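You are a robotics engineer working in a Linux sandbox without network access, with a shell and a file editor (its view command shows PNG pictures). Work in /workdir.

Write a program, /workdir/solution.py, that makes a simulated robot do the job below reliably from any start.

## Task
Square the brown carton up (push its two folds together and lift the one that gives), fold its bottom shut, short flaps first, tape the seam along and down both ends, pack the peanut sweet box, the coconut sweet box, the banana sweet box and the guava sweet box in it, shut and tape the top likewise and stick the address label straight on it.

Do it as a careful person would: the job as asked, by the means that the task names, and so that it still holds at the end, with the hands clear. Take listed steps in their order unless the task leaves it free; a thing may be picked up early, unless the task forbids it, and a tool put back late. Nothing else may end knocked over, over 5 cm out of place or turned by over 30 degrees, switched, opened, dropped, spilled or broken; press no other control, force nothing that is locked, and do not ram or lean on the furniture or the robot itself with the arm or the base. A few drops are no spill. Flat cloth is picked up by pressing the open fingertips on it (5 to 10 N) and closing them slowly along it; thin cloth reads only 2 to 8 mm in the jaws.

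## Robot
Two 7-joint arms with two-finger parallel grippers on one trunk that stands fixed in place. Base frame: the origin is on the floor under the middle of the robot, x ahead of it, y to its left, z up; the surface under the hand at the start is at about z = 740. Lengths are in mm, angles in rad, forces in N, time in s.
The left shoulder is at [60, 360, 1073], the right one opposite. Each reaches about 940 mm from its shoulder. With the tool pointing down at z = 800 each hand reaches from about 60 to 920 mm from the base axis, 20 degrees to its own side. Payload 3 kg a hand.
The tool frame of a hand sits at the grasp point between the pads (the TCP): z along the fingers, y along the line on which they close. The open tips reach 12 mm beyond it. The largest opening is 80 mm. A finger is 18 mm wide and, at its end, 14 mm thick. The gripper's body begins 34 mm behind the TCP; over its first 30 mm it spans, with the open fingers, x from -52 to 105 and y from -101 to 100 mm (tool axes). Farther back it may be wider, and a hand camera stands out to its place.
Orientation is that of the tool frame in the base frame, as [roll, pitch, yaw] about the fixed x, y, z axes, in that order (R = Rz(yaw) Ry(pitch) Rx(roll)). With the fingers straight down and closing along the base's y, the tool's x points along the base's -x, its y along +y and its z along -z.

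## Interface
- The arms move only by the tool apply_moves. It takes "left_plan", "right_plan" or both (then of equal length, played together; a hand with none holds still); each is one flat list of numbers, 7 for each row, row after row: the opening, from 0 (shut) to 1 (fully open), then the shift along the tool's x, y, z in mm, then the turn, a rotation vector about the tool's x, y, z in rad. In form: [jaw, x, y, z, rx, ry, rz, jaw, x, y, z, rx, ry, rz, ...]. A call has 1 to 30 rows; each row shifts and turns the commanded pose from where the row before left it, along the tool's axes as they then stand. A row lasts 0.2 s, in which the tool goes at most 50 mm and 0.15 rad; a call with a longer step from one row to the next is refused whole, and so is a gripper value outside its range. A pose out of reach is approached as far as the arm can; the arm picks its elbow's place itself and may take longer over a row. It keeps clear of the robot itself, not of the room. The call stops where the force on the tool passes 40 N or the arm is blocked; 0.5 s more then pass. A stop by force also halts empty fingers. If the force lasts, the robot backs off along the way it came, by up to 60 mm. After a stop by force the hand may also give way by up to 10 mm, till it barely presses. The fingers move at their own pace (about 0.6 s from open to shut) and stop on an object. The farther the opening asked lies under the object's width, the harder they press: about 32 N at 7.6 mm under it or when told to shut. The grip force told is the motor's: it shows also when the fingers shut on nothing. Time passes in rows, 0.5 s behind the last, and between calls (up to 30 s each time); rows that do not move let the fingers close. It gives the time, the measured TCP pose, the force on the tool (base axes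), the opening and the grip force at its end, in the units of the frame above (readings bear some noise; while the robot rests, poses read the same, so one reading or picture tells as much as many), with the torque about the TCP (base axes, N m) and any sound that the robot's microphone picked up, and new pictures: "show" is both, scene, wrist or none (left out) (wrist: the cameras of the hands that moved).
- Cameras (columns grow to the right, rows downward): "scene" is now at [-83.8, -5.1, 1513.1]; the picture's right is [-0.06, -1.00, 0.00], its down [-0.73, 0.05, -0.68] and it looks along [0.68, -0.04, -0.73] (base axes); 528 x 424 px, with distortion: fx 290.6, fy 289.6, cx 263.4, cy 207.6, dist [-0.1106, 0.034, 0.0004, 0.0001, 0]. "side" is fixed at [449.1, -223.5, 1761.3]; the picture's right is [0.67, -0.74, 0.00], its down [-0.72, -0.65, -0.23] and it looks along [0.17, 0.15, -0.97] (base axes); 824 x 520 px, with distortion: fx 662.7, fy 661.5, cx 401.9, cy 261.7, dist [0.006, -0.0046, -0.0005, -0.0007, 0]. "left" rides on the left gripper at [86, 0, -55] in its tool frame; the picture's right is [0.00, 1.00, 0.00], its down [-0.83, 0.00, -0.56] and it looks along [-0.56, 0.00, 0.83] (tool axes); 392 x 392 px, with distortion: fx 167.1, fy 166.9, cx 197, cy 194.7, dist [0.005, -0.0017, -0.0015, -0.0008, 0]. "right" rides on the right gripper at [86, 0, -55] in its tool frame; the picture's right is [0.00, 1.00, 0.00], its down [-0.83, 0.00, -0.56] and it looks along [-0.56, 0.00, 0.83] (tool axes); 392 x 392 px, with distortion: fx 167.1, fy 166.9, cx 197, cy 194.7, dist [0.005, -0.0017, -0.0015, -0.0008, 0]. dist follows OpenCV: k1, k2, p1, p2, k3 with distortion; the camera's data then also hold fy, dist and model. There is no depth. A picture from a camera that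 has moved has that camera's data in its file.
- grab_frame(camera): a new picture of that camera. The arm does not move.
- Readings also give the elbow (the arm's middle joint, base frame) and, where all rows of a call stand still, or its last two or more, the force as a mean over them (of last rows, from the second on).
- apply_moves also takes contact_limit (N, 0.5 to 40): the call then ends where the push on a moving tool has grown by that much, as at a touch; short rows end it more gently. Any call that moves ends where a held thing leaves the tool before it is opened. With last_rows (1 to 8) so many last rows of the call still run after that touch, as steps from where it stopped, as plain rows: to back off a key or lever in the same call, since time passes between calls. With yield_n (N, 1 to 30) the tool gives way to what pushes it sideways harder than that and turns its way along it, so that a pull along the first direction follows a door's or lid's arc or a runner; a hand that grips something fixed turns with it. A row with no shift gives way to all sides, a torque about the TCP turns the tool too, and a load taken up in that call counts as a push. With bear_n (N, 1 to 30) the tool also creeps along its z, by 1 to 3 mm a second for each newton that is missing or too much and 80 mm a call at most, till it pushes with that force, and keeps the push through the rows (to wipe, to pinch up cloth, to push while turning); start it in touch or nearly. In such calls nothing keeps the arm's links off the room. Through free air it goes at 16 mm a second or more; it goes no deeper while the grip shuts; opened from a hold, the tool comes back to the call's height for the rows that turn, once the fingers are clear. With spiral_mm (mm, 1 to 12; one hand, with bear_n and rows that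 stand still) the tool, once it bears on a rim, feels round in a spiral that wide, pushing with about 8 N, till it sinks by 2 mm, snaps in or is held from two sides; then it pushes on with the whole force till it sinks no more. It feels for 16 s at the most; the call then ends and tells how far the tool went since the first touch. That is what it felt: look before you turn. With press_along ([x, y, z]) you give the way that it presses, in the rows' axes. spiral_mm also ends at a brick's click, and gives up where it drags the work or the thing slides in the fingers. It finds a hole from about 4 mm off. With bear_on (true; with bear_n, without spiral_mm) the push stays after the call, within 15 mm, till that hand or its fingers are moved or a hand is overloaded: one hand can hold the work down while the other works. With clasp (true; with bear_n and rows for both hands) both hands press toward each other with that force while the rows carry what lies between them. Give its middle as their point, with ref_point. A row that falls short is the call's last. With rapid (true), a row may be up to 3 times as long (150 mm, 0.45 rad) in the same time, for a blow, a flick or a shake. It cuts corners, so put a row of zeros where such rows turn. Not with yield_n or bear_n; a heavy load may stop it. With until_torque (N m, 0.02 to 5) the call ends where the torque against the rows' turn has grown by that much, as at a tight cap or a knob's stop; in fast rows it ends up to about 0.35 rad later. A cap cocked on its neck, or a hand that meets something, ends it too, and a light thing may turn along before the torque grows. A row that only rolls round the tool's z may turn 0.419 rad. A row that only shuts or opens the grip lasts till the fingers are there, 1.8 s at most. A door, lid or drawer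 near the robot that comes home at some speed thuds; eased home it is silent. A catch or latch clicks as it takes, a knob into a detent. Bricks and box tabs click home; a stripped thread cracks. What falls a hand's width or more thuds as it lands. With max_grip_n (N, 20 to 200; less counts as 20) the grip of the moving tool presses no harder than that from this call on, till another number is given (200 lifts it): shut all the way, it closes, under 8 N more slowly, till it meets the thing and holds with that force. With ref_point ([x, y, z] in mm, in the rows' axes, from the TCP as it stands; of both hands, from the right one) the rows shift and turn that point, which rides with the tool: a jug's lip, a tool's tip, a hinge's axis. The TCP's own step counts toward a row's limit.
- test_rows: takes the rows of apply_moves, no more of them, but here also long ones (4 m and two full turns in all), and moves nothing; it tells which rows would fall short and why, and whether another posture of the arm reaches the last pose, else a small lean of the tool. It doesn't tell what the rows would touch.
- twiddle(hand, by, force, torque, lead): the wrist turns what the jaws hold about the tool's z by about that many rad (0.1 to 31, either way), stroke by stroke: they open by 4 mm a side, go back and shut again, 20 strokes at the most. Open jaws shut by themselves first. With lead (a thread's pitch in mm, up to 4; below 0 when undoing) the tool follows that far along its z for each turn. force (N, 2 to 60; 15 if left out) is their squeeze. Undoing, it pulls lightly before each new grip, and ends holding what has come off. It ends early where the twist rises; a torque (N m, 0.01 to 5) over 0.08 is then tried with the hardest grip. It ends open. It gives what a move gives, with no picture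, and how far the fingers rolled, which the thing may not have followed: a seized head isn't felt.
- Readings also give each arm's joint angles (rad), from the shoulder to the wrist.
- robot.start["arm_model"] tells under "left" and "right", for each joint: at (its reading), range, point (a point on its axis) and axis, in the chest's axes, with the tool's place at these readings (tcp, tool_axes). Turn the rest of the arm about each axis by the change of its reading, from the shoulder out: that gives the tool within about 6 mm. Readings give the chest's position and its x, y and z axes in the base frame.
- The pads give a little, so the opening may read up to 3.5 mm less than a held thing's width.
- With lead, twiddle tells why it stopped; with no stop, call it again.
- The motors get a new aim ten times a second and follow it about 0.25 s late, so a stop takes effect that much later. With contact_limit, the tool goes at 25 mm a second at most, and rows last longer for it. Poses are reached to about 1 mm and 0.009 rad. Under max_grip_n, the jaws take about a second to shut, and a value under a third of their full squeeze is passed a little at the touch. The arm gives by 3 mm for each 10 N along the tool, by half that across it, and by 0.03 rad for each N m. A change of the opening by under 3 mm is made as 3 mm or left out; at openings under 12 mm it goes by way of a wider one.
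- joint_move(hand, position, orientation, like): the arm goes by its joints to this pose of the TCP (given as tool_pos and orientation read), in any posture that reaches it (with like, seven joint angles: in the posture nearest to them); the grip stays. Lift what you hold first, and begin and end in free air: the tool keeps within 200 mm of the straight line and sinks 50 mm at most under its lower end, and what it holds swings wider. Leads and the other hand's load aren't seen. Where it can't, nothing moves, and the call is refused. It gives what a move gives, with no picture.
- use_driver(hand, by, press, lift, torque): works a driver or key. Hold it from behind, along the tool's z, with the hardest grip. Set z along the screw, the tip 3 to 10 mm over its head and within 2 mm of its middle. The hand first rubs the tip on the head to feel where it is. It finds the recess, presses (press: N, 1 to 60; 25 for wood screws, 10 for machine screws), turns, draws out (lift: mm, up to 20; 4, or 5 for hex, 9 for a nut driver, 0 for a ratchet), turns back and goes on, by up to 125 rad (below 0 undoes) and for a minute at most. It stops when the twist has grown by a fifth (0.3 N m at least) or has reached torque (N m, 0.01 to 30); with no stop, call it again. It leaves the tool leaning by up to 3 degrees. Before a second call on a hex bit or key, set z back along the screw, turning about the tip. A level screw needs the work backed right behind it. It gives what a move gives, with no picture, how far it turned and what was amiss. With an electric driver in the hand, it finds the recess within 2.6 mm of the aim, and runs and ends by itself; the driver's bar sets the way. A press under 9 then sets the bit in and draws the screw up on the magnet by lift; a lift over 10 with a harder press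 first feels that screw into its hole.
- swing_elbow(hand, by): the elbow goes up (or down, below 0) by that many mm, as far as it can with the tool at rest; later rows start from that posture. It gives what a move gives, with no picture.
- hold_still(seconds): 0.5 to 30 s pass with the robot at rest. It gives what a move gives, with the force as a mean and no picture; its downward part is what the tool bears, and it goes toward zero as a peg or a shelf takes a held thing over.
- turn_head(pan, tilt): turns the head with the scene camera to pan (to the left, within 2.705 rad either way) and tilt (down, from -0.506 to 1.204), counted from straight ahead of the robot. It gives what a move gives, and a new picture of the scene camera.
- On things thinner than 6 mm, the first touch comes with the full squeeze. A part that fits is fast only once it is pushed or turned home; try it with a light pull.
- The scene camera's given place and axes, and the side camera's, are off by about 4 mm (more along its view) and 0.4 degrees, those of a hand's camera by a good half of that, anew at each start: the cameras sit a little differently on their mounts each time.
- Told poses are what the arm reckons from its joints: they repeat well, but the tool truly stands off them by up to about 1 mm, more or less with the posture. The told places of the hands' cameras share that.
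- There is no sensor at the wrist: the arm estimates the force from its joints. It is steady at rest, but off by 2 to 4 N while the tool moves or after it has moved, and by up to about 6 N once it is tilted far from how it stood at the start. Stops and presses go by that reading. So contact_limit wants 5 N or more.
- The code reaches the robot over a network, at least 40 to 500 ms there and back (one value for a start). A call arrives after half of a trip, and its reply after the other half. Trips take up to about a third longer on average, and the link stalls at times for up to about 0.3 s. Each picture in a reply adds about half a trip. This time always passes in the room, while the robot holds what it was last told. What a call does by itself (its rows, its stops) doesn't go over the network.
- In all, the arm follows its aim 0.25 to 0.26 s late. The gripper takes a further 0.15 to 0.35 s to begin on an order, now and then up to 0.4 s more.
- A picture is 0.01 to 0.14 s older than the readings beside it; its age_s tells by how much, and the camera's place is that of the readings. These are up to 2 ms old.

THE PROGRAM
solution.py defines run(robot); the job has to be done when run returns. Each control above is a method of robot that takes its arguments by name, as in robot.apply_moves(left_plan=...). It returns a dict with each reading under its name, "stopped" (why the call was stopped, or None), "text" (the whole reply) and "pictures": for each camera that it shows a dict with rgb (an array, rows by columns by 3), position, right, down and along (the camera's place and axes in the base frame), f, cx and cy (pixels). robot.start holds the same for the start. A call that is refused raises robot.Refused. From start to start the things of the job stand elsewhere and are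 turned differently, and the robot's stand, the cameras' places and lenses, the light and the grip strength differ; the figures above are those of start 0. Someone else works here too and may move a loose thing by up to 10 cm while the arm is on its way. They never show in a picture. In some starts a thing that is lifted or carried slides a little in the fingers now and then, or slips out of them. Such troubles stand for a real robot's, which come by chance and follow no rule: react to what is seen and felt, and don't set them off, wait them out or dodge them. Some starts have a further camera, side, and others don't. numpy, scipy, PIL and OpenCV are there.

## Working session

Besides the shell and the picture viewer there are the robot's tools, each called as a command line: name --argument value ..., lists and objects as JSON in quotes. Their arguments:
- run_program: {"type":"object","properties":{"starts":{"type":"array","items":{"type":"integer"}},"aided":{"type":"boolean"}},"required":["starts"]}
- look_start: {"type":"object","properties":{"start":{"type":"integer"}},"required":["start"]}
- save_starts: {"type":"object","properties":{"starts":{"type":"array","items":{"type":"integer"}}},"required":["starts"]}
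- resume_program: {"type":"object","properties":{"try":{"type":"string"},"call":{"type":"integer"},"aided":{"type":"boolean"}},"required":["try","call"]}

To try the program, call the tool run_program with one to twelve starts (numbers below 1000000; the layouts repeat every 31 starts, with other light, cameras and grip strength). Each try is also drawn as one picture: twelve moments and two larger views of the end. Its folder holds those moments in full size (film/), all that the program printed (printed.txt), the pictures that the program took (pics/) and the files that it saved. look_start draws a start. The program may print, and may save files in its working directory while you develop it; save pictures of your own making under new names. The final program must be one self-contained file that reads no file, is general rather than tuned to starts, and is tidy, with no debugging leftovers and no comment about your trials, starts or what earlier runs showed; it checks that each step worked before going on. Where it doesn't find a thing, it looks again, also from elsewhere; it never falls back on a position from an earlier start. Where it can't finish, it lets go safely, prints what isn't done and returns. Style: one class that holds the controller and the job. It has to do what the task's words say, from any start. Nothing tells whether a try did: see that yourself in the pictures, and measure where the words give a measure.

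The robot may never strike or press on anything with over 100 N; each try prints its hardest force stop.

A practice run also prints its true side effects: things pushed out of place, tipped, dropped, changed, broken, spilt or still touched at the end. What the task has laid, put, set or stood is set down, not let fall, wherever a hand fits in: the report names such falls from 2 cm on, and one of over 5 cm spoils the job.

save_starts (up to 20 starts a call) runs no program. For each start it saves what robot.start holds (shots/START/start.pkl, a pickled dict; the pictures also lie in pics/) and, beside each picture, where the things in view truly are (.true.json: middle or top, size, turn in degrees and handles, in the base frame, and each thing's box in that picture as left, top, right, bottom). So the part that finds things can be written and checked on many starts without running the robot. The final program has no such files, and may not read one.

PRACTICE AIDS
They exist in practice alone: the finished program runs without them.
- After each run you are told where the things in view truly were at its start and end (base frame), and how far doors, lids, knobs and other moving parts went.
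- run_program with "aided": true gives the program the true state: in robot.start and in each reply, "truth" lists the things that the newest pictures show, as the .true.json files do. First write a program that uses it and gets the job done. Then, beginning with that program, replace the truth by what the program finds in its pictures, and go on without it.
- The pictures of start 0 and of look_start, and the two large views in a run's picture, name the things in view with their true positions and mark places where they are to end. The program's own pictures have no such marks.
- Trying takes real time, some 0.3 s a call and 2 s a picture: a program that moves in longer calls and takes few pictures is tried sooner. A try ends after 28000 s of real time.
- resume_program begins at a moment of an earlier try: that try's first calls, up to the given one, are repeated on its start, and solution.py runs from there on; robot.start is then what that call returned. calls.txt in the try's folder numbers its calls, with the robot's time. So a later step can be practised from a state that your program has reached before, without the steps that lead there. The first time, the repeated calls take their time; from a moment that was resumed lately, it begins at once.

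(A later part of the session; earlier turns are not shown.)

```bash
cd /workdir; cat src/a_see.py; cat src/c_motion.py
```

```text
def ramp(value, middle, width):
    return np.clip((value - middle) / width + 0.5, 0, 1)


def corners(size, middle=(0, 0, 0)):
    return vec(*[(x, y, z) for x in (-0.5, 0.5) for y in (-0.5, 0.5) for z in (-0.5, 0.5)]) * size + middle


def level(x, y, yaw, z=TABLE):
    return pose((x, y, z), spin(UP, yaw))


def project(view, points):
    """The pixels of points and their depths."""
    image = points @ view.matrix[:, :3].T + view.matrix[:, 3]
    return image[..., :2] / np.maximum(image[..., 2:], 15), image[..., 2]


def from_above(view, image, xs, ys, z):
    """An image of the view redrawn on a level grid, rows along x and columns along y."""
    grid = np.stack(np.broadcast_arrays(xs[:, None], ys[None], z), -1)
    return cv2.remap(np.float32(image * view.seen), np.float32(project(view, grid)[0]), None, cv2.INTER_LINEAR)


def in_sight(view, shape):
    """The share of a shape's corners that the view shows."""
    columns, rows = np.int32(project(view, np.vstack(shape))[0]).T
    inside = (columns >= 0) & (columns < view.seen.shape[1]) & (rows >= 0) & (rows < view.seen.shape[0])
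    return view.seen[rows[inside], columns[inside]].sum() / len(rows)


def colour(view, name):
    """How much each pixel shows the named colour, from 0 to 1."""
    if name == 'white':
        return ramp(view.light, 0.42, 0.25) * (1 - ramp(view.strength, 0.4, 0.15))
    if name in ('dark', 'black'):
        return 1 - ramp(view.light, -0.4 if name == 'dark' else -0.6, 0.25)
    if name == 'table':
        return (1 - ramp(view.strength, 0.09, 0.05)) * (1 - ramp(np.abs(view.light), 0.4, 0.15))
    first, last, least = COLOURS[name]
    return ramp(view.hue, first, 6) * (1 - ramp(view.hue, last, 6)) * ramp(view.strength, least, 0.6 * least)


def evidence(view, names):
    """From 1 where a pixel shows one of the colours to -1 where it shows none; 0 where it is hidden."""
    shown = np.max([colour(view, name) for name in names], 0)
    shown = cv2.morphologyEx(shown, cv2.MORPH_CLOSE, np.ones((3, 3), np.uint8))
    return (2 * shown - 1) * view.seen


def outline_score(views, names, shapes, margin):
    """A function that tells how well a shape (convex sets of points) near these shapes matches the colours, up to 1."""
    around = np.vstack([part + margin * way for shape in shapes for part in shape for way in (X, -X, Y, -Y)])
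    crops = []
    for view in views:
        pixels = project(view, around)[0]
        low, high = np.clip([pixels.min(0) - 3, pixels.max(0) + 4], 0, view.seen.shape[::-1]).astype(int)
        if (high - low).min() > 4:
            zoom = int(np.clip(420 // (high - low).max(), 1, 4))
            crop = evidence(view, names)[low[1]:high[1], low[0]:high[0]]
            crops.append((view, low - 0.5 + 0.5 / zoom, zoom, cv2.resize(np.float32(crop), None, fx=zoom, fy=zoom)))

    def covered(shape):
        for view, origin, zoom, crop in crops:
            mask = np.zeros(crop.shape, np.uint8)
            for part in shape:
                pixels = (project(view, part)[0] - origin) * zoom * 16
                cv2.fillConvexPoly(mask, cv2.convexHull(np.int32(np.round(pixels))), 1, shift=4)
            yield cv2.mean(crop, mask)[0], cv2.countNonZero(mask) / zoom ** 2

    area = max(30, sum(count for _, count in covered(shapes[0])))
    return lambda shape: sum(mean * count for mean, count in covered(shape)) / area


def fit(views, names, shape, starts, steps, margin=35):
    """The numbers with which shape best matches the colours, searched from the best starts, and the match."""
    starts, steps = np.array(starts, float), np.array(steps, float)
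    score = outline_score(views, names, [shape(*start) for start in starts], margin)

    def improve(numbers, scale):
        simplex = np.vstack([numbers / steps, numbers / steps + scale * np.eye(len(steps))])
        options = {'initial_simplex': simplex, 'xatol': 0.03 * scale, 'fatol': 1, 'maxfev': 70 * len(steps)}
        found = minimize(lambda scaled: -score(shape(*scaled * steps)), simplex[0], method='Nelder-Mead', options=options)
        return found.x * steps, -found.fun

    starts = sorted(starts, key=lambda start: -score(shape(*start)))[:3]
    best = max((improve(start, 1) for start in starts), key=lambda found: found[1])[0]
    best = improve(improve(best, -0.6)[0], 0.3)[0]
    return best, outline_score(views, names, [shape(*best)], 5)(shape(*best))


def box_shape(size, z):
    return lambda x, y, yaw: [place(level(x, y, yaw, z), corners(size))]


def gun_shape(x, y, yaw):
    """The red parts of the lying tape gun: its handle and the hub of its roll."""
    hub = vec(*[(35.5 + 35 * cos(angle), 11 + 35 * sin(angle), 26) for angle in range(0, 360, 20)])
    return [place(level(x, y, yaw, GUN_HEIGHT), part) for part in (corners((127, 20, 26), (-87.5, -17, 0)), hub)]


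def tube_shape(x, y, yaw, angle):
    """The carton lying open on a long wall, its short walls at angle to the table."""
    lean = HALF_WIDTH * cos(angle)
    section = [(side * (HALF_LENGTH + BOARD) + top * lean, BOARD + (top + 1) * HALF_WIDTH * sin(angle) + top * BOARD)
               for side in (-1, 1) for top in (-1, 1)]
    return [place(level(x, y, yaw), [(along, end * (LONG_HINGE + FLAP), z) for along, z in section for end in (-1, 1)])]


def carton_shape(height):
    """The standing carton with its middle at this height and its upper flaps folded inward by their angles."""
    outer = vec(HALF_LENGTH + BOARD, HALF_WIDTH + BOARD, 0)
    body = corners(2 * outer + (height - TABLE + LONG_HINGE) * UP, (TABLE - height + LONG_HINGE) / 2 * UP)

    def shape(x, y, yaw, left=90, right=90, near=90, far=90):
        parts = [body]
        for outward, angle, hinge in ((Y, left, LONG_HINGE), (-Y, right, LONG_HINGE), (-X, near, SHORT_HINGE), (X, far, SHORT_HINGE)):
            root = outward * (outer - BOARD / 2) + hinge * UP
            edge = np.cross(UP, outward) * (outer - BOARD - 1)
            angle = min(angle, 90)
            tip, normal = FLAP * (cos(angle) * UP - sin(angle) * outward), sin(angle) * UP + cos(angle) * outward
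            parts.append(root + tip / 2 + corners((1, 2, BOARD)) @ vec(tip, edge, normal))
        frame = level(x, y, yaw, height)
        return [place(frame, part) for part in parts]

    return shape



class CartonPacker:
    """The controller and the job."""

    def __init__(self, robot):
        self.robot = robot
        self.reading = {}
        self.heard = []
        self.take(robot.start)
        self.target = {hand: self.measured(hand) for hand in HANDS}
        self.jaw = {hand: 1.0 for hand in HANDS}
        self.hand_points = np.vstack([lattice(*part) for part in HAND_PARTS])
        self.load = {hand: np.empty((0, 3)) for hand in HANDS}
        self.things = {}
        self.greys = {}
        self.mounts = {hand: [] for hand in HANDS}
        self.places = {}
        self.loose = list(SWEETS)
        self.edge = 500.0

    # ---------------------------------------------------------------- moving

    def take(self, reply):
        self.reading.update(reply)
        if reply.get('heard'):
            self.heard += [sound.strip() for sound in str(reply['heard']).split(',')]
        return reply

    def measured(self, hand):
        turn = Rotation.from_euler('xyz', self.reading[hand + '_orientation'])
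        return pose(self.reading[hand + '_tool_pos'], turn.as_matrix())

    def force(self, hand):
        return np.array(self.reading[hand + '_contact_force'])

    def gap(self, hand):
        return self.reading[hand + '_finger_gap']

    def clearance(self, hand, frame, jaw, spare=()):
        """The least distance from the hand and its load to the things on the table, and the nearest thing."""
        body = place(frame, self.hand_points)
        points = np.vstack([body, place(frame, finger_points(jaw)), place(frame, self.load[hand])])
        distances = [(box_distance(points, *box), name) for name, box in self.things.items() if name not in spare]
        return min(distances + [(body[:, 2].min() - TABLE, 'table')])

    def interpolate(self, ways, step, turn):
        """Cuts ways of poses or (pose, opening) pairs, played together, into rows of (pose, opening).

        The rows are short wherever a hand is low enough to meet something.
        """
        now = {hand: (self.target[hand], self.jaw[hand]) for hand in ways}
        rows = {hand: [] for hand in ways}
        for index in range(max(map(len, ways.values()))):
            legs = {}
            for hand, way in ways.items():
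                entry = way[min(index, len(way) - 1)]
                goal, jaw = entry if isinstance(entry, tuple) else (entry, now[hand][1])
                start = now[hand][0]
                goal = start if goal is None else goal
                legs[hand] = (start, goal[:3, 3] - start[:3, 3], turn_between(start, goal), jaw)
                now[hand] = (goal, jaw)
            length = max(np.linalg.norm(leg[1]) for leg in legs.values())
            angle = max(np.degrees(np.linalg.norm(leg[2])) for leg in legs.values())
            part, height = 0.0, min(leg[0][2, 3] for leg in legs.values())
            while part < 1 - 1e-9:
                short = min(step, np.interp(height - TABLE, [95, 140], [10, step]))
                part += (1 - part) / np.ceil((1 - part) * max(length / short, angle / turn, 1) - 1e-6)
                for hand, (start, travel, rotation, jaw) in legs.items():
                    turned = start[:3, :3] @ cv2.Rodrigues(rotation * part)[0]
                    rows[hand].append((pose(start[:3, 3] + travel * part, turned), jaw))
                height = min(sequence[-1][0][2, 3] for sequence in rows.values())
        return rows

    def plans(self, rows):
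        plans = {}
        for hand, sequence in rows.items():
            before, numbers = self.target[hand], []
            for frame, jaw in sequence:
                travel = before[:3, :3].T @ (frame[:3, 3] - before[:3, 3])
                numbers += [jaw, *travel, *turn_between(before, frame)]
                before = frame
            plans[hand + '_plan'] = [float(number) for number in numbers]
        return plans

    @staticmethod
    def ways(left, right):
        given = {'left': left, 'right': right}
        return {hand: way if isinstance(way, list) else [way] for hand, way in given.items() if way is not None}

    def falls_short(self, plans):
        text = self.robot.test_rows(**plans)['text']
        return text if 'fall short' in text else None

    def reachable(self, left=None, right=None):
        rows = self.interpolate(self.ways(left, right), 2000, 100)
        return not self.falls_short(self.plans(rows))

    def move(self, left=None, right=None, step=45.0, turn=8.0, spare=(), **options):
        """Takes the hands along their ways; tells whether they went on to the end.

        Only the things named in spare may be touched.
        """
        rows = self.interpolate(self.ways(left, right), step, turn)
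        for hand, sequence in rows.items():
            least = min(1, self.clearance(hand, self.target[hand], self.jaw[hand], spare)[0] - 1)
            distance, name = min(self.clearance(hand, *row, spare) for row in sequence)
            if distance < least:
                raise Trouble(f'the {hand} hand would meet the {name}')
        for first in range(0, len(next(iter(rows.values()))), 30):
            batch = {hand: sequence[first:first + 30] for hand, sequence in rows.items()}
            plans = self.plans(batch)
            short = self.falls_short(plans)
            if short:
                raise Trouble('out of reach: ' + short)
            reply = self.take(self.robot.apply_moves(**plans, **options))
            for hand, sequence in batch.items():
                self.target[hand], self.jaw[hand] = sequence[-1]
            if reply['stopped']:
                self.target.update({hand: self.measured(hand) for hand in batch})
                if 'contact_limit' in options:
                    return False
                raise Trouble('stopped: ' + str(reply['stopped']))
        return True

    def way_to(self, hand, goal, jaw=None, height=1020.0):
        """A way up, across and down to goal on which the wrist stays within its range."""
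        start = self.target[hand]
        ends = [shift(frame, max(0, height - frame[2, 3]) * UP) for frame in (start, goal)]
        ends = [shift(end, max(0, 15 - slack(hand, end)) * unit((shoulder(hand) - end[:3, 3]) * (1, 1, 0))) for end in ends]
        yaws = [wrap(yaw_of(frame) + 45) - 45 for frame in (start, goal)]
        parts = np.linspace(0, 1, int(abs(yaws[1] - yaws[0]) // 100) + 2)[1:-1]
        between = [pose((1 - p) * ends[0][:3, 3] + p * ends[1][:3, 3], tool(np.interp(p, [0, 1], yaws))) for p in parts]
        return [ends[0], *between, (ends[1], self.jaw[hand] if jaw is None else jaw), goal]

    def nudge(self, hand, by, **options):
        return self.move(**{hand: shift(self.target[hand], by)}, **options)

    def grip(self, hand, jaw, **options):
        self.move(**{hand: [(None, jaw)] * 3}, **options)
        return self.gap(hand)

    def wait(self, seconds):
        self.take(self.robot.hold_still(seconds=seconds))

    def picture(self, camera):
        return self.take(self.robot.grab_frame(camera=camera))['pictures'][camera]

    def park(self, *hands):
        """Raises the hands, takes them to their own sides and sets the arms in their usual posture."""
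        ways = {}
        for hand in hands:
            lifted = shift(self.target[hand], max(0, 1020 - self.target[hand][2, 3]) * UP)
            ways[hand] = [lifted, pose((430, 400 * SIDE[hand] - 60, 1060), tool())]
        self.move(**ways)
        for hand in hands:
            usual = vec(0.15 * SIDE[hand] - 0.15, -0.5, 0, 2.6, 0, 1.05, 0.15 * SIDE[hand] - 0.15)
            if np.abs(self.reading[hand + '_joint angles'] - usual).max() > 0.5:
                self.take(self.robot.joint_move(hand=hand, position=self.target[hand][:3, 3].tolist(),
                                                orientation=[np.pi, 0.0, np.pi], like=usual.tolist()))
```

```bash
cd /workdir; cat src/d_look.py src/d_square.py
```

```text
    # ---------------------------------------------------------------- seeing

    def view(self, camera):
        """A new picture, freed of distortion, with its colours taken relative to the table's."""
        picture = self.picture(camera)
        lens = vec((picture['f'], 0, picture['cx'] - 0.5), (0, picture['fy'], picture['cy'] - 0.5), (0, 0, 1))
        axes, position = vec(picture['right'], picture['down'], picture['along']), vec(*picture['position'])
        if camera in HANDS:
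            position += self.measured(camera)[:3, :3] @ self.mount(camera)
        view = SimpleNamespace(matrix=lens @ np.column_stack([axes, -axes @ position]), position=position, focal=picture['f'])
        image = cv2.undistort(np.float32(picture['rgb']) + 4, lens, vec(*picture.get('dist', [0] * 5)))
        view.seen = cv2.erode(np.uint8(image.min(2) > 3.9), np.ones((3, 3), np.uint8))
        self.hide_arms(view)
        logs = np.log(np.maximum(image, 4))
        logs = logs - self.table_colour(camera, view, logs)
        red, blue = logs[..., 0] - logs[..., 1], logs[..., 2] - logs[..., 1]
        view.hue, view.strength = np.degrees(np.arctan2(blue, red)), np.hypot(red, blue)
        view.light = logs.max(2)
        return view

    def calibrate(self, hand, view):
        """Learns from the black pads of the open fingers how the hand's camera sits on its mount."""
        frame, view = self.measured(hand), SimpleNamespace(**vars(view))
        pads = [corners((17, 8.5, 19), (1.5, side * (self.gap(hand) / 2 + 3.8), -0.7)) for side in (-1, 1)]
        view.seen = np.ones_like(view.seen)
        view.seen[int(project(view, place(frame, (9, 0, -9)))[0][1]):] = 0
        offset, match = fit([view], ['black'], lambda *by: [place(frame, pad - by) for pad in pads], [(0, 0, 0)], (2, 2, 2), 15)
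        if match > 0.2 and np.abs(offset).max() < 11:
            self.mounts[hand].append(self.mount(hand) + offset)

    def mount(self, hand):
        return np.median(self.mounts[hand] or [(0, 0, 0)], 0)

    def hide_arms(self, view):
        for hand in HANDS:
            frame, elbow = self.measured(hand), vec(*self.reading[hand + '_elbow'])
            body = place(frame, self.hand_points)
            arm = np.vstack([np.linspace(place(frame, (0, 0, -230)), elbow, 14), np.linspace(elbow, shoulder(hand), 8)])
            groups = ((body[np.linalg.norm(body - view.position, axis=1) > 50], 9), (arm, 80),
                      (place(frame, finger_points(self.gap(hand) / 80)), 7))
            for points, radius in groups:
                for pixel, depth in zip(*project(view, points)):
                    if depth > 2 * radius:
                        cv2.circle(view.seen, np.int32(pixel).tolist(), int(view.focal * radius / depth + 1), 0, -1)

    def table_colour(self, camera, view, logs):
        """The logarithm of the table's colour in this picture."""
        xs, ys = np.arange(self.edge + 20, self.edge + 450, 8), np.arange(-700, 300, 8.0)
        samples = np.stack([from_above(view, image, xs, ys, TABLE).ravel() for image in (*logs.transpose(2, 0, 1), 1)], 1)
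        samples = samples[samples[:, 3] > 0.999, :3]
        table = self.greys.get(camera, np.log([100.0, 103.0, 108.0]))
        for reach in (0.2, 0.12, 0.08):
            tint = samples - table
            near = np.ptp(tint, axis=1) < reach
            if near.sum() > 100:
                table = np.median(samples[near], 0)
        self.greys[camera] = table
        return np.float32(table)

    def find_surroundings(self, view):
        """Finds the table's front and left edges and the foot of the poster."""
        def step(profile):
            return np.argmax(np.convolve(profile, [1] * 10 + [-1] * 10, 'valid')) + 10

        table = colour(view, 'table')
        xs, ys = np.arange(160, 680, 4.0), np.arange(-300, 300, 8.0)
        self.edge = xs[step(from_above(view, table, xs, ys, TABLE - 25).mean(1))]
        xs, ys = self.edge + np.arange(40, 400, 8.0), np.arange(720, 200, -4.0)
        self.left_edge = ys[step(from_above(view, table, xs, ys, TABLE).mean(0))]
        xs, ys = self.edge + np.arange(350, 700, 4.0), np.arange(-500, -120, 8.0)
        white = from_above(view, colour(view, 'white'), xs, ys, TABLE).mean(1)
        foot = xs[np.argmax(white > 0.2)] if white.max() > 0.2 else xs[-1]
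        board = pose((foot - 25, -280, TABLE), spin(Y, 24))
        self.things['poster'] = (shift(board, board[:3, :3] @ (40, 0, 150)), (80, 680, 310))

    def brightest(self, views, name, z, size):
        """The place on the table with the most of a thing's colour."""
        xs, ys = np.arange(self.edge, self.things['poster'][0][0, 3] - 60, 5.0), np.arange(-850, 560, 5.0)

        def share(view, shade):
            return cv2.GaussianBlur(from_above(view, colour(view, shade), xs, ys, z), None, size / 15)

        if name == 'label':
            heat = np.max([np.minimum(share(view, 'white'), share(view, 'dark')) for view in views], 0)
        else:
            heat = np.max([share(view, name) for view in views], 0)
        row, column = np.unravel_index(heat.argmax(), heat.shape)
        return vec(xs[row], ys[column])

    def recognise(self, name, views):
        """Looks for a thing that lies on the table; notes its place and tells whether it was there."""
        spots = [(0, 0, 0)]
        if name in SWEETS:
            z = TABLE + SWEETS[name][2] / 2
            colours, shape, yaws = [name, BANDS[name]], box_shape(SWEETS[name], z), range(0, 180, 30)
            spot = self.brightest(views, name, z + 10, 70)
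        elif name == 'label':
            z = TABLE + FEEDER[2]
            colours, shape, yaws = ['white'], box_shape((*LABEL, 0), z), (-30, 0, 30)
            spot = self.brightest(views, name, z, 100)
        elif name == 'gun':
            z, spots = GUN_HEIGHT, [(35, 12, 0), (-45, -15, 0), (-85, -17, 0)]
            colours, shape, yaws = ['gun'], gun_shape, range(0, 360, 15)
            spot = self.brightest(views, name, z + 15, 120)
        else:
            z = TABLE
            colours, shape, yaws = ['card'], box_shape(FLAT, z + 5), range(0, 180, 15)
            spot = self.brightest(views, 'card', z, 300)
        starts = [(*(spot - (spin(UP, yaw) @ own)[:2]), yaw) for yaw in yaws for own in spots]
        (x, y, yaw), match = fit(views, colours, shape, starts, (8, 8, 8))
        self.match = match
        if match < 0.4 or max(in_sight(view, shape(x, y, yaw)) for view in views) < 0.7:
            return False
        frame = level(x, y, wrap(yaw, 180) if name == 'label' else yaw, z)
        if name == 'flat':
            frame = max((frame, level(x, y, yaw + 180)), key=lambda turned: self.slot_depth(views, turned))
        self.note_place(name, frame)
        return True

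    def note_place(self, name, frame):
        self.places[name] = frame
        parts = {name: ((0, 0, 0), SWEETS[name])} if name in SWEETS else PARTS.get(name, {})
        self.things.update({part: (frame @ pose(middle), size) for part, (middle, size) in parts.items()})

    @staticmethod
    def slot_depth(views, flat):
        """How dark the flat carton is where the slots beside its upper short panel should be."""
        slots = vec(*[[(x, side * y, 11) for side in (-1, 1) for y in range(60, 120, 4)] for x in range(-40, -19, 2)])
        pixels = [np.float32(project(view, place(flat, slots))[0]) for view in views]
        return -sum(cv2.remap(view.light, at, None, cv2.INTER_LINEAR).mean(1).min() for view, at in zip(views, pixels))

    def look_at(self, hand, point, distance=340):
        """A view of point from above."""
        yaw = np.clip(heading(point - shoulder(hand)), -45, 45)
        poses = [look_pose(point, yaw, lean, distance) for lean in (12, 20, 28, 36, 44)]
        goal = max(poses, key=lambda frame: min(slack(hand, frame), 25))
        self.move(**{hand: self.way_to(hand, shift(goal, max(0, 1020 - goal[2, 3]) * UP), 1.0)})
        view = self.view(hand)
        self.calibrate(hand, view)
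        return view

    def overviews(self):
        """Yields views of the whole table: first from the head, then from the hands."""
        self.move(**{hand: self.way_to(hand, pose((380, 560 * SIDE[hand], 1100), tool())) for hand in HANDS})
        for pan, tilt in ((-0.15, 0.8), (0.2, 0.9), (-0.5, 0.9)):
            self.take(self.robot.turn_head(pan=pan, tilt=tilt))
            yield self.view('scene')
        for hand, y in (('left', 300), ('left', 0), ('right', -550), ('right', -250)):
            for ahead in (100, 300):
                view = self.look_at(hand, vec(self.edge + ahead, y, TABLE), 420)
                self.park(hand)
                yield view

    def search(self, names):
        missing = list(names)
        for view in self.overviews():
            missing = [name for name in missing if not self.recognise(name, [view])]
            if not missing:
                return
        raise Trouble('not found: ' + ', '.join(missing))

    def find(self, name):
        """Looks closely at a thing on the table, and at the boxes around it, and gives its frame."""
        hand = 'right' if name in ('flat', 'gun') else 'left'
        for _ in range(4):
            before = self.places[name][:3, 3]
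            view = self.look_at(hand, before, 400 if name == 'flat' else 340)
            for other in self.loose:
                if other != name and in_sight(view, [place(self.places[other], corners(SWEETS[other]))]) == 1:
                    self.recognise(other, [view])
            if not self.recognise(name, [view]):
                self.search([name])
            elif np.linalg.norm(self.places[name][:3, 3] - before) < 60:
                return self.places[name]
        raise Trouble(f'the {name} cannot be seen clearly')

    def survey(self):
        view = next(self.overviews())
        self.find_surroundings(view)
        self.find_surroundings(self.view('scene'))
        self.search(['flat', 'gun', 'label', *SWEETS])
        for name in ('gun', 'flat'):
            self.find(name)
        self.park('right')
        for name in (*SWEETS, 'label'):
            self.find(name)

    def carton_views(self, hands):
        """Views of the carton from its sides, with the other things blanked out."""
        middle = vec(*self.centre[:2], 840)
        self.move(**{hand: self.way_to(hand, look_pose(middle, -70 * SIDE[hand], 46, 430), height=1050) for hand in hands})
        views = [self.view(hand) for hand in hands]
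        for view in views:
            for name in {'roll', 'gun', 'peanut'} & set(self.things):
                frame, size = self.things[name]
                pixels, depths = project(view, place(frame, corners(size)))
                if depths.min() > 100:
                    cv2.fillConvexPoly(view.seen, cv2.convexHull(np.int32(pixels)), 0)
        return views

    def fit_carton(self, hands, shape, yaw, angles):
        """Fits a shape of the carton around its last place; gives its heading and angles."""
        for _ in range(3):
            views = self.carton_views(hands)
            starts = [(self.centre[0] + x, self.centre[1] + y, yaw, *angles) for x in (0, -70, 70) for y in (0, -70, 70)]
            (x, y, yaw, *found), match = fit(views, ['card'], shape, starts, (6, 6, 3, *[10] * len(angles)))
            moved, self.centre = np.hypot(x - self.centre[0], y - self.centre[1]), vec(x, y, self.centre[2])
            self.match = match
            if match > 0.6 and moved < 60:
                return yaw, found
        raise Trouble('the carton does not stand as it should')

    def find_carton(self, *hands):
        """Finds the standing carton and the angles of its upper flaps."""
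        yaw, angles = self.fit_carton(hands or HANDS, carton_shape(self.centre[2]), heading(self.along), self.flaps)
        self.along, self.flaps = spin(UP, yaw) @ X, list(np.minimum(angles, 90))

    # ---------------------------------------------------------------- squaring the carton up

    def room(self, points, names):
        return min(box_distance(points, *self.things[name]) for name in names)

    def fixed_things(self):
        return [name for name in self.things if name not in SWEETS]

    def flat_way(self, start, goal):
        """The frames along which the flat carton slides to goal, clear of the feeder, the gun and the poster."""
        outline = lattice(vec(-184, -127, 5), vec(184, 127, 5.1), 30)
        outline = outline[(np.abs(outline[:, :2]) == (184, 127)).any(1) & (outline[:, 2] == 5)]
        first, turn = heading(start[:3, 0]), wrap(heading(goal[:3, 0]) - heading(start[:3, 0]))
        ends = vec((*start[:2, 3], first), (*goal[:2, 3], first + turn))

        def frames(stops):
            return [level(*numbers) for a, b in zip(stops, stops[1:])
                    for numbers in np.linspace(a, b, int(np.abs((b - a) / (20, 20, 6)).max()) + 2)[1:]]

        def merit(way):
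            points = np.vstack([place(frame, outline) for frame in way[1:]])
            return min(self.room(points, self.fixed_things()), 15) - len(way) / 5

        middle = ends.mean(0)
        vias = [(x, y) for x in middle[0] + np.arange(-120, 121, 40) for y in middle[1] + np.arange(-120, 121, 40) if x > self.edge + 50]
        stops = [[ends[0], vec(*via, first + a * turn), vec(*via, first + b * turn), ends[1]]
                 for via in vias for a, b in ((0, 1), (0, 0), (1, 1), (0.5, 0.5))]
        return max(([start, *frames(way)] for way in [ends, *stops]), key=merit)

    def drag(self, way, height, jaw):
        """Presses the right fingertips on the middle of the carton and slides it along the table by these frames."""
        turn = wrap(heading(way[-1][:3, 0]) - heading(way[0][:3, 0]))
        touch = np.linalg.inv(way[0]) @ pose(way[0][:3, 3] + (height + 12) * UP, tool(-turn / 2 - abs(turn) / 4))
        self.move(right=self.way_to('right', shift(way[0] @ touch, 25 * UP), jaw))
        self.move(right=shift(way[0] @ touch, -4 * UP), step=3)
        print('press', self.force('right'))
        self.move(right=[shift(frame @ touch, -4 * UP) for frame in way[1:]], step=10, turn=4)
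        print('slid', self.force('right'))
        self.nudge('right', 60 * UP)

    def lay_flat(self):
        """Slides the flat carton to where it is squared, with its bottom flaps toward the robot."""
        for _ in range(4):
            flat = self.find('flat')
            print('flat', flat[:2, 3], heading(flat[:3, 0]))
            if np.linalg.norm(flat[:2, 3] - self.flat_spot[:2, 3]) < 12 and abs(wrap(heading(flat[:3, 0]) + 90)) < 4:
                return flat
            way = self.flat_way(flat, self.flat_spot)
            if self.clear_boxes(way):
                continue
            self.drag(way, 9, 1.0)
        raise Trouble('the flat carton does not slide')

    def square_up(self):
        """Pushes the folds together, lifts the right one, and bends the open tube past square so that it stays."""
        flat = self.lay_flat()
        frame, yaw = shift(flat, -HALF_WIDTH * flat[:3, 0]), heading(flat[:3, 0])
        hook, thumb, wall = vec(-9, -40, 12), vec(-9, 40, 12), 2 * HALF_WIDTH

        def left(x, z, pitch=0.0):
            orientation = tool(yaw, pitch)
            return pose(place(frame, (x, 0, z + 18 * sin(pitch))) - orientation @ (-9, 0, 12), orientation)

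        def right(x, z, tilt=15, finger=hook):
            orientation = spin(frame[:3, 0], -tilt) @ tool(yaw + 135)
            return pose(place(frame, (x, 20 if finger is hook else -36, z)) - orientation @ finger, orientation)

        def opened(angle):
            """Both hands with the short walls at angle; the left one keeps its body off the rising wall."""
            squeeze, carry = np.interp(angle, [10, 25, 40], [14, 1, 0]), np.interp(angle, [25, 65], [0, 127])
            pitch = np.interp(angle, [35, 65], [0, 22])
            body = place(np.linalg.inv(frame) @ left(-HALF_LENGTH, 1, pitch), self.hand_points)
            body = body[body[:, 2] < wall]
            depth = ((body[:, 0] + HALF_LENGTH) * sin(angle) - (body[:, 2] - BOARD) * cos(angle) + BOARD).max() / sin(angle)
            return (left(-HALF_LENGTH - max(0, depth) * (angle > 45) + squeeze + carry, np.interp(angle, [15, 25], [1, 3]), pitch),
                    right(HALF_LENGTH + wall * cos(angle) + BOARD * sin(angle) - squeeze + carry, max(4, wall * sin(angle) - 5)))

        def both(angles, step):
            lefts, rights = zip(*map(opened, angles))
            self.move(left=list(lefts), right=list(rights), step=step)
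            print(angles[-1], self.force('left'), self.force('right'))

        self.move(left=self.way_to('left', left(-115, 25), 0.75), right=self.way_to('right', right(267, 25), 1.0))
        self.move(left=left(-115, 1), right=right(267, 4), step=6)
        self.move(left=left(-91, 0.5), right=right(241, 4), step=3)
        print('squeeze', self.force('left'), self.force('right'))
        self.move(right=[opened(5)[1], opened(10)[1]], step=2)
        both((15, 20, 25), 4)
        both(range(30, 96, 5), 10)
        x = place(np.linalg.inv(frame) @ self.target['right'], thumb)[0]
        self.move(right=right(x, 151.5, 8, thumb), step=3, turn=3)
        self.note('pressed')
        self.move(left=[shift(self.target['left'], -out * frame[:3, 0] + up * UP) for out, up in ((15, 0), (60, 60), (160, 200))])
        self.move(right=right(x, 152, -4, thumb), turn=4)

        def top(angle, lead, depth):
            return right(x + wall * (cos(angle) - cos(92)) - lead, 2 * BOARD + wall * sin(angle) - depth, -4, thumb)

        self.move(right=[top(a, np.interp(a, [90, 105], [0, 4]), np.interp(a, [100, 132], [5, 1])) for a in np.linspace(92, 132, 8)], step=16)
        self.note('over')
        self.wait(20)
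        self.move(right=[top(angle, 0, 0) for angle in np.linspace(132, 88, 8)] + [top(88, 0, -40)], step=16)
        self.centre = place(frame, (127, 0, HALF_WIDTH + BOARD))
        self.tube_yaw = yaw

    def find_tube(self):
        self.tube_yaw, (angle,) = self.fit_carton(HANDS, tube_shape, self.tube_yaw, [85])
        print('tube', self.centre, self.tube_yaw, angle, self.match)
        return level(*self.centre[:2], self.tube_yaw, self.centre[2]), angle

    def stand_up(self):
        """Takes the lying tube by its upper bottom flap and stands it on its top flaps, its length pointing ahead."""
        tube, angle = self.find_tube()
        self.note('lying')

        def pinch(frame, hinge, inward):
            orientation = aim(cos(25) * inward + sin(25) * X, sin(25) * -inward + cos(25) * X)
            return frame @ pose(hinge - 66 * inward, orientation)

        grasp = pinch(tube, vec(HALF_WIDTH * cos(angle), -LONG_HINGE, HALF_WIDTH * sin(angle) + 1.5), cos(22) * Y - sin(22) * UP)
        axis, back = -tube[:3, 0], -tube[:3, 1]
        self.park('left')
        self.move(right=self.way_to('right', shift(grasp, 28 * back + 45 * UP), 1.0))
        self.move(right=[shift(grasp, 28 * back), grasp], step=20)
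        print('gap', self.grip('right', 0, max_grip_n=200))
        way = [shift(turn_about(grasp, self.centre, axis, turn), np.interp(turn, [0, 15, 45], [0, 45, 75]) * UP) for turn in (5, 10, 15, 30, 45, 60, 70)]
        self.move(right=way, step=15, turn=4)
        self.note('hanging')
        self.centre, self.along, self.flaps = vec(*self.spot, TABLE + LONG_HINGE + FLAP), X, [0, 0, 0, 0]
        standing = level(*self.spot, 180, self.centre[2])
        down = pinch(standing, vec(0, HALF_WIDTH + BOARD / 2, LONG_HINGE), -UP)
        self.move(right=[shift(turn_about(down, self.centre, UP, turn), 20 * UP) for turn in (60, 30, 0)], step=20, turn=5)
        self.note('above')
        self.move(right=down, step=4)
        self.grip('right', 0.5)
        self.move(right=self.target['right'] @ pose((0, 0, -70)))
```

```bash
cd /workdir; cat src/e_flaps.py src/f_late.py src/g_pack.py src/h_label.py src/z_tail.py
```

```text
    # ---------------------------------------------------------------- flaps and tape

    def fold_short_flaps(self):
        self.find_carton()
        outward = {'left': -self.along, 'right': self.along}

        def push(hand, angle, back=0):
            hinge = self.centre + (HALF_LENGTH + BOARD / 2) * outward[hand] + SHORT_HINGE * UP
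            point, normal = on_flap(hinge, -outward[hand], angle, np.interp(angle, [0, 55, 85], [62, 55, 42]))
            lean = 25 if hand == 'left' else np.interp(angle, [20, 80], [8, 20])
            return touching(tool(heading(-outward[hand]), lean), point + back * normal, normal)

        self.move(right=pose(self.centre + (60, -200, 250), tool(90)))
        self.move(**{h: [(shift(push(h, 0, 22), 90 * UP), 0.0), push(h, 0, 22), push(h, 0, 6)] for h in HANDS})
        self.move(**{h: [push(h, angle) for angle in range(0, 106, 15)] for h in HANDS}, step=6)
        self.note('shorts')
        self.wait(12)
        self.move(**{h: [push(h, 80), push(h, 60), push(h, 45, 10), shift(push(h, 45, 10), 110 * UP)] for h in HANDS}, step=20)
        self.move(left=shift(self.target['left'], 200 * Y), right=pose(self.centre + (30, -200, 250), tool(90)))
        self.flaps[2:] = 63, 63

    def fold_long_flaps(self):
        """The right hand keeps the short flaps down until the left long flap lies over them."""
        self.find_carton()
        opened = dict(zip(HANDS, self.flaps))
        across = np.cross(UP, self.along)

        def push(hand, angle, back=0):
            outward = SIDE[hand] * across
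            hinge = self.centre + (HALF_WIDTH + BOARD / 2) * outward + LONG_HINGE * UP
            point, normal = on_flap(hinge, -outward, angle, np.interp(angle, [0, 25, 50, 80], [66, 64, 58, 50]))
            return touching(tool(heading(-outward), 35), point + back * normal, normal, 48)

        def come(hand, back):
            ready = shift(push(hand, opened[hand]), back * SIDE[hand] * across)
            self.move(**{hand: [(shift(ready, 90 * UP), 0.6), ready]})

        holder = pose(self.centre - 44 * across + (SHORT_HINGE - 2) * UP, tool(heading(across)))
        self.move(right=[(shift(holder, 150 * UP), 1.0), shift(holder, 70 * UP)])
        self.move(right=holder, step=8)
        self.note('holder')
        come('left', 35)
        self.move(left=[push('left', angle) for angle in np.linspace(opened['left'], 50, 8)], step=6)
        self.note('left 50')
        self.move(right=shift(holder, 140 * UP))
        self.note('holder out')
        come('right', 55)
        self.move(right=[push('right', angle) for angle in np.linspace(opened['right'], 50, 8)], step=6)
        self.note('right 50')
        self.move(**{h: [push(h, angle) for angle in (60, 70, 80, 92)] for h in HANDS}, step=5)
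        self.note('both')
        self.wait(8)
        self.move(**{h: [push(h, 70), push(h, 50), push(h, 35), shift(push(h, 35), 80 * UP)] for h in HANDS}, step=15)
        self.flaps = [53, 53, 90, 90]

    def hold_seam(self):
        """The left hand presses both long flaps shut near the robot's end of the seam."""
        hold = touching(tool(heading(self.along), 10), self.centre - 65 * self.along + LID * UP, UP, 80)
        self.park('right')
        self.move(left=[(shift(hold, 130 * UP), 1.0), shift(hold, 70 * UP)])
        self.move(left=shift(hold, 8 * UP), step=8)
        self.grip('left', 0.3)
        self.move(left=shift(hold, -7 * UP), step=3)

    def take_gun(self):
        self.gun = self.find('gun')
        self.in_gun = pose((-40, -17.5, 7), tool(0, -20))
        for part in PARTS['gun']:
            del self.things[part]
        self.move(right=self.way_to('right', self.gun @ self.in_gun, 0.6))
        self.grip('right', 0, max_grip_n=200)
        way = self.gun_way()
        self.move(right=way[1:-1], step=20, turn=4)
        self.feel_roller()
        self.move(right=way[-1])
        self.gun_note('up')

    def feel_roller(self):
        """Sets the roller on the table to learn how far the gun stands out of the fingers."""
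        def height(frame):
            return place(frame @ np.linalg.inv(self.in_gun), ROLLER)[2] - ROLLER_RADIUS - TABLE

        before = self.force('right')[2]
        self.nudge('right', (6 - height(self.target['right'])) * UP)
        while self.force('right')[2] - before < 5:
            if height(self.target['right']) < -15:
                raise Trouble('the tape gun is not in the hand')
            self.nudge('right', -3 * UP, step=2)
            print('  feel', height(self.target['right']), height(self.measured('right')), self.force('right')[2] - before)
        self.in_gun = shift(self.in_gun, -height(self.measured('right')) * X)

    def gun_way(self):
        """Stands the gun up beside the carton. Its nose stays on the table, or it would droop in the fingers."""
        upright = gun_frame(vec(self.centre[0] + 100, min(self.centre[1] - 220, -440), 0), -UP, -X)
        rim = ROLLER + vec(*[(ROLLER_RADIUS * cos(a), ROLLER_RADIUS * sin(a), z) for a in range(0, 360, 15) for z in (-29, 27)])
        way = []
        for part in np.linspace(0, 1, 10):
            orientation = self.gun[:3, :3] @ cv2.Rodrigues(part * turn_between(self.gun, upright))[0]
            roller = (1 - part) * place(self.gun, ROLLER) + part * place(upright, ROLLER)
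            frame = pose(roller - orientation @ ROLLER, orientation)
            rise = TABLE + np.interp(part, [0, 0.1, 0.7, 1], [0, 0.5, 1.5, 30]) - place(frame, rim)[:, 2].min()
            way.append(shift(frame, rise * UP) @ self.in_gun)
        return way + [shift(way[-1], (self.centre[2] - TABLE + 50) * UP)]

    def put_gun_back(self):
        way = self.gun_way()[::-1]
        self.move(right=way[:2])
        self.move(right=way[2:], step=20, turn=4)
        self.gun_note('down')
        self.grip('right', 0.6)
        self.nudge('right', 80 * UP)
        self.note_place('gun', self.gun)
        self.park('right')

    def run_tape(self, ex=0, ez=0):
        """Rolls the tape up the far end, along the seam toward the robot and down the near end.

        The roller is aimed a few mm inside the card, and less so at the two edges, where it would jam.
        """
        across, end = np.cross(UP, self.along), HALF_LENGTH + BOARD

        def at(along, up, tilt):
            roller = self.centre + (along + ex) * self.along + (LID + up + ez) * UP
            down, travel = -sin(tilt) * self.along - cos(tilt) * UP, sin(tilt) * UP - cos(tilt) * self.along
            return gun_frame(roller, down, travel) @ self.in_gun

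        def go(*stages, step=5):
            self.move(right=[at(*stage) for stage in stages], step=step)
            print(stages[-1], np.round(place(self.measured('right') @ np.linalg.inv(self.in_gun), ROLLER) - self.centre - LID * UP, 1), self.force('right'), self.gap('right'), self.heard[self.told:]); self.told = len(self.heard)

        go((end + 35, 50, 0), (end + 25, -48, 0), step=30)
        go((end + 14, -48, 0), (end + 3, -44, 0), step=3)
        go((end + 3, 3, 0))
        go((end + 2, 10, 0), (end - 2, 12, 0), step=3)
        go((end - 12, 9.5, 0), (end - 22, 7.5, 0), (45, 7.5, 0))
        side = touching(tool(heading(-across), 30), self.centre + 58 * across + LID * UP, UP, 80)
        lifted = shift(self.target['left'], 40 * UP)
        self.move(left=[lifted, shift(lifted, 120 * across), (shift(side, 40 * across + 40 * UP), 1.0), shift(side, 8 * UP)])
        self.move(left=shift(side, -9 * UP), step=3)
        go((-30, 7, -15), (-end, 6, -45))
        go((-end - 10, 5, -48), (-end - 11, -1, -50), step=3)
        go((-end - 7, -9, -50), (-end - 4, -16, -50), step=3)
        go((-end - 4, -48, -50))
        go((-end - 25, -48, -50))
        self.move(right=[at(-end - 28, 10, -45), at(-end, 90, -30)], left=[shift(side, 40 * UP), shift(side, 150 * across + 100 * UP)], step=25)
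        self.note('off')

    def tape(self):
        self.find_carton()
        self.hold_seam()
        self.flaps = [90] * 4
        self.find_carton('right')
        self.take_gun()
        self.run_tape()
        self.park('left')
        self.put_gun_back()

    # ---------------------------------------------------------------- turning over, packing

    def tip_over(self, start, offset):
        """Tips the carton a quarter turn away from the robot, clasped by its long walls at offset from the middle.

        The fingertips only hold on card while they are nearly square to it.
        """
        across = np.cross(UP, self.along)
        outline = vec(*[(x, 0, z) for x in (-108.5, 108.5) for z in (-LID, LONG_HINGE + FLAP)])

        def palm(hand, angle, away, clear):
            inward = -SIDE[hand] * across
            lean = -10 if start == 180 else 10
            upright = aim(cos(lean) * inward - sin(lean) * UP, UP)
            orientation = spin(across, start + angle) @ upright
            middle = vec(*self.centre[:2], TABLE + clear - (outline @ spin(Y, start + angle).T)[:, 2].min())
            point = middle + spin(across, angle) @ offset - inward * (HALF_WIDTH + BOARD + away)
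            return pose(point - orientation @ vec(9 * np.sign(lean), 0, 12), orientation)

        def both(*stages, **options):
            self.move(**{hand: [palm(hand, *stage) for stage in stages] for hand in HANDS}, **options)

        self.move(**{hand: (palm(hand, 0, 40, 60), 0.65) for hand in HANDS})
        both((0, 25, 0), (0, 10, 0))
        both((0, -5, 0), step=3)
        self.note('clasped')
        both(*[(angle, -5, 10) for angle in range(0, 91, 10)], step=15, turn=5)
        self.note('tipped')
        both((90, -5, 0), (90, 4, 0), step=3)
        both((90, 30, 0), (90, 40, 60))

    def turn_over(self):
        self.find_carton()
        self.tip_over(180, 33 * UP - 55 * self.along)
        self.find_carton()
        self.tip_over(270, 50 * UP - 36 * self.along)
        self.park(*HANDS)
        self.find_carton()

    def spread_flaps(self):
        """Bends both long flaps outward so that the hand can dip into the carton."""
        across = np.cross(UP, self.along)

        def push(hand, angle):
            outward = SIDE[hand] * across
            point, normal = on_flap(self.centre + HALF_WIDTH * outward + LONG_HINGE * UP, outward, angle, 56)
            orientation = aim(-cos(25) * UP - sin(25) * outward, outward)
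            return pose(point - orientation @ vec(9, 0, 12), orientation)

        self.move(**{h: [(shift(push(h, -20), 70 * UP), 0.6), push(h, -20)] for h in HANDS})
        self.move(**{h: [push(h, angle) for angle in range(-10, 81, 10)] for h in HANDS}, step=6)
        self.note('spread')
        self.wait(3)
        self.move(**{h: [push(h, 60), push(h, 40), shift(push(h, 30), 120 * UP)] for h in HANDS}, step=20)
        self.find_carton()
    def put_sweet(self, name, end, base):
        """Lowers the held box into the far (end 1) or near (end -1) half of the carton, onto the height base."""
        width, height = SWEETS[name][1:]
        yaw = heading(self.along) - (0 if end > 0 else 180)
        on_floor = base < TABLE + 10
        orientation = tool(yaw, 6 if on_floor else 0)

        def at(out, z):
            return pose(vec(*(self.centre + end * out * self.along)[:2], z), orientation)

        out, low = (55, TABLE + 61) if on_floor else (45, base + height - 4)
        self.move(left=self.way_to('left', at(40, 930), height=1000))
        self.move(left=[at(40, 862), at(out, 838)], step=12)
        self.move(left=at(out, low), step=5)
        self.note('down'); print(self.measured('left')[:3, 3]); self.sweets()
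        self.grip('left', (width + 12) / 80)
        self.move(left=[at(out, 838), at(40, 862)], step=15)
        self.move(left=at(40, 1000))
        self.sweets()

    def grasps(self, name, box, tilted):
        """The ways to take a box by its long sides, each with its clearance, the best first."""
        length, width, height = SWEETS[name]
        offset, tilt = (length / 2 - 10, 28) if tilted else (-7, 0)
        jaw, found = min(1, (width + 22) / 80), []
        for yaw in wrap(heading(box[:3, 0]) + vec(0, 180) + 45) - 45:
            grasp = pose(box[:3, 3] + spin(UP, yaw) @ vec(offset, 0, height / 2 + 1), tool(yaw, -tilt))
            room = min(self.clearance('left', shift(grasp, rise * UP), jaw, [name])[0] for rise in (0, 20, 40))
            room = min(room, slack('left', shift(grasp, 50 * UP)))
            if -190 < yaw < 90:
                found.append((min(room, 12) - abs(yaw + 60) / 100, room, grasp, jaw))
        return [entry[1:] for entry in sorted(found, key=lambda entry: -entry[0])]

    def slide(self, hand, name, touch, goal):
        """Presses the fingertips on a thing at the pose touch and slides it along the table to the pose goal."""
        self.move(**{hand: self.way_to(hand, shift(touch, 25 * UP), 0.2)})
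        self.move(**{hand: shift(touch, -3 * UP)}, step=3, spare=[name])
        print('press', self.force(hand))
        self.move(**{hand: shift(goal, -3 * UP)}, step=8, turn=4, spare=[name])
        print('slid', self.force(hand))
        del self.things[name]
        self.nudge(hand, 100 * UP)

    def free_sweet(self, name, tilted):
        """Slides a box that stands too close to something to where the hand can take it."""
        box, size = self.things[name]
        outline = lattice(-vec(*size) / 2, vec(*size) / 2)
        others = [thing for other, thing in self.things.items() if other != name]

        def room(frame):
            return min(box_distance(place(frame, outline), *thing) for thing in others)

        top, outward = box[:3, 3] + size[2] / 2 * UP, heading(box[:3, 3] - shoulder('left'))
        touches = [touching(tool(outward + turn, pitch), top, UP, 16) for turn, pitch in ((0, 0), (-90, 0), (90, 0), (0, 10))]
        touch = max(touches, key=lambda frame: min(12, self.clearance('left', frame, 0.2, [name])[0], slack('left', frame) - 5))
        for distance in range(20, 200, 20):
            for direction in range(0, 360, 20):
                by = distance * spin(UP, direction) @ X
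                if (min(room(shift(box, part * by)) for part in np.linspace(0.1, 1, 10)) > min(room(box) - 1, 10)
                        and self.grasps(name, shift(box, by), tilted)[0][0] > 14):
                    print('slide', by)
                    return self.slide('left', name, touch, shift(touch, by))
        raise Trouble(f'there is no room to take the {name} sweet box')

    def take_sweet(self, name, tilted):
        room, grasp, jaw = self.grasps(name, self.find_sweet(name), tilted)[0]
        if room < 5:
            self.free_sweet(name, tilted)
            room, grasp, jaw = self.grasps(name, self.find_sweet(name), tilted)[0]
        self.move(left=self.way_to('left', shift(grasp, 50 * UP), jaw, 1000), spare=[name])
        self.move(left=grasp, step=8, spare=[name])
        del self.things[name]
        print('gap', self.grip('left', 0, max_grip_n=20))
        self.move(left=shift(grasp, (1000 - grasp[2, 3]) * UP))

    def pack(self):
        levels = {1: TABLE + 2 * BOARD, -1: TABLE + 2 * BOARD}
        for name, end in zip(SWEETS, (1, -1, 1, -1)):
            self.take_sweet(name, levels[end] < TABLE + 10)
            self.find_carton()
            self.put_sweet(name, end, levels[end])
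            levels[end] += SWEETS[name][2]
        self.park('left')


    # ---------------------------------------------------------------- the label

    def take_label(self):
        """Pinches the end of the label that stands over the feeder's edge and draws it off."""
        label = self.find('label')
        ahead = label[:3, 0]
        orientation = aim(cos(35) * ahead - sin(35) * UP, np.cross(UP, ahead))
        pinch = pose(place(label, (13 - LABEL[0] / 2, 0, 2)) - 12 * orientation[:, 2], orientation)
        del self.things['label']
        self.move(left=self.way_to('left', shift(pinch, 10 * UP - 30 * ahead), 0.3, 950))
        self.move(left=[shift(pinch, -25 * ahead), pinch], step=5, spare=['feeder'])
        self.grip('left', 0, max_grip_n=200)
        self.move(left=shift(pinch, -90 * orientation[:, 2]), step=5, spare=['feeder'])
        self.nudge('left', 130 * UP)

    def stick_label(self):
        """Lays the label beside the seam, free end first, and presses it on."""
        self.find_carton('right')
        across = np.cross(UP, self.along)
        orientation = aim(cos(38) * self.along - sin(38) * UP, across)

        def at(angle, back=0):
            tips = self.centre + 38 * across + (40 - back - 87 * cos(angle)) * self.along + (LID + 87 * sin(angle)) * UP
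            return pose(tips - 12 * orientation[:, 2], orientation)

        self.move(left=[shift(at(45), 80 * UP), shift(at(45), 15 * UP)])
        self.move(left=[at(angle) for angle in (45, 35, 25, 15, 11)], step=4)
        self.grip('left', 0.12)
        self.move(left=shift(at(11, 30), 8 * UP), step=3)
        self.nudge('left', 100 * UP)
        self.find_carton('right')
        dabs = [touching(tool(heading(self.along), 5), self.centre + 38 * np.cross(UP, self.along) + along * self.along + LID * UP, UP, 24)
                for along in (30, 10, -10, -30, -50)]
        self.move(left=[(shift(dabs[0], 70 * UP), 0.3), shift(dabs[0], 12 * UP)])
        for dab in dabs:
            self.move(left=[shift(dab, 8 * UP), shift(dab, -5 * UP), None, None], step=4)
            print('dab', self.force('left'))
            self.move(left=shift(dab, 8 * UP))
        self.park('left')


def run(robot):
    CartonPacker(robot).run()
```

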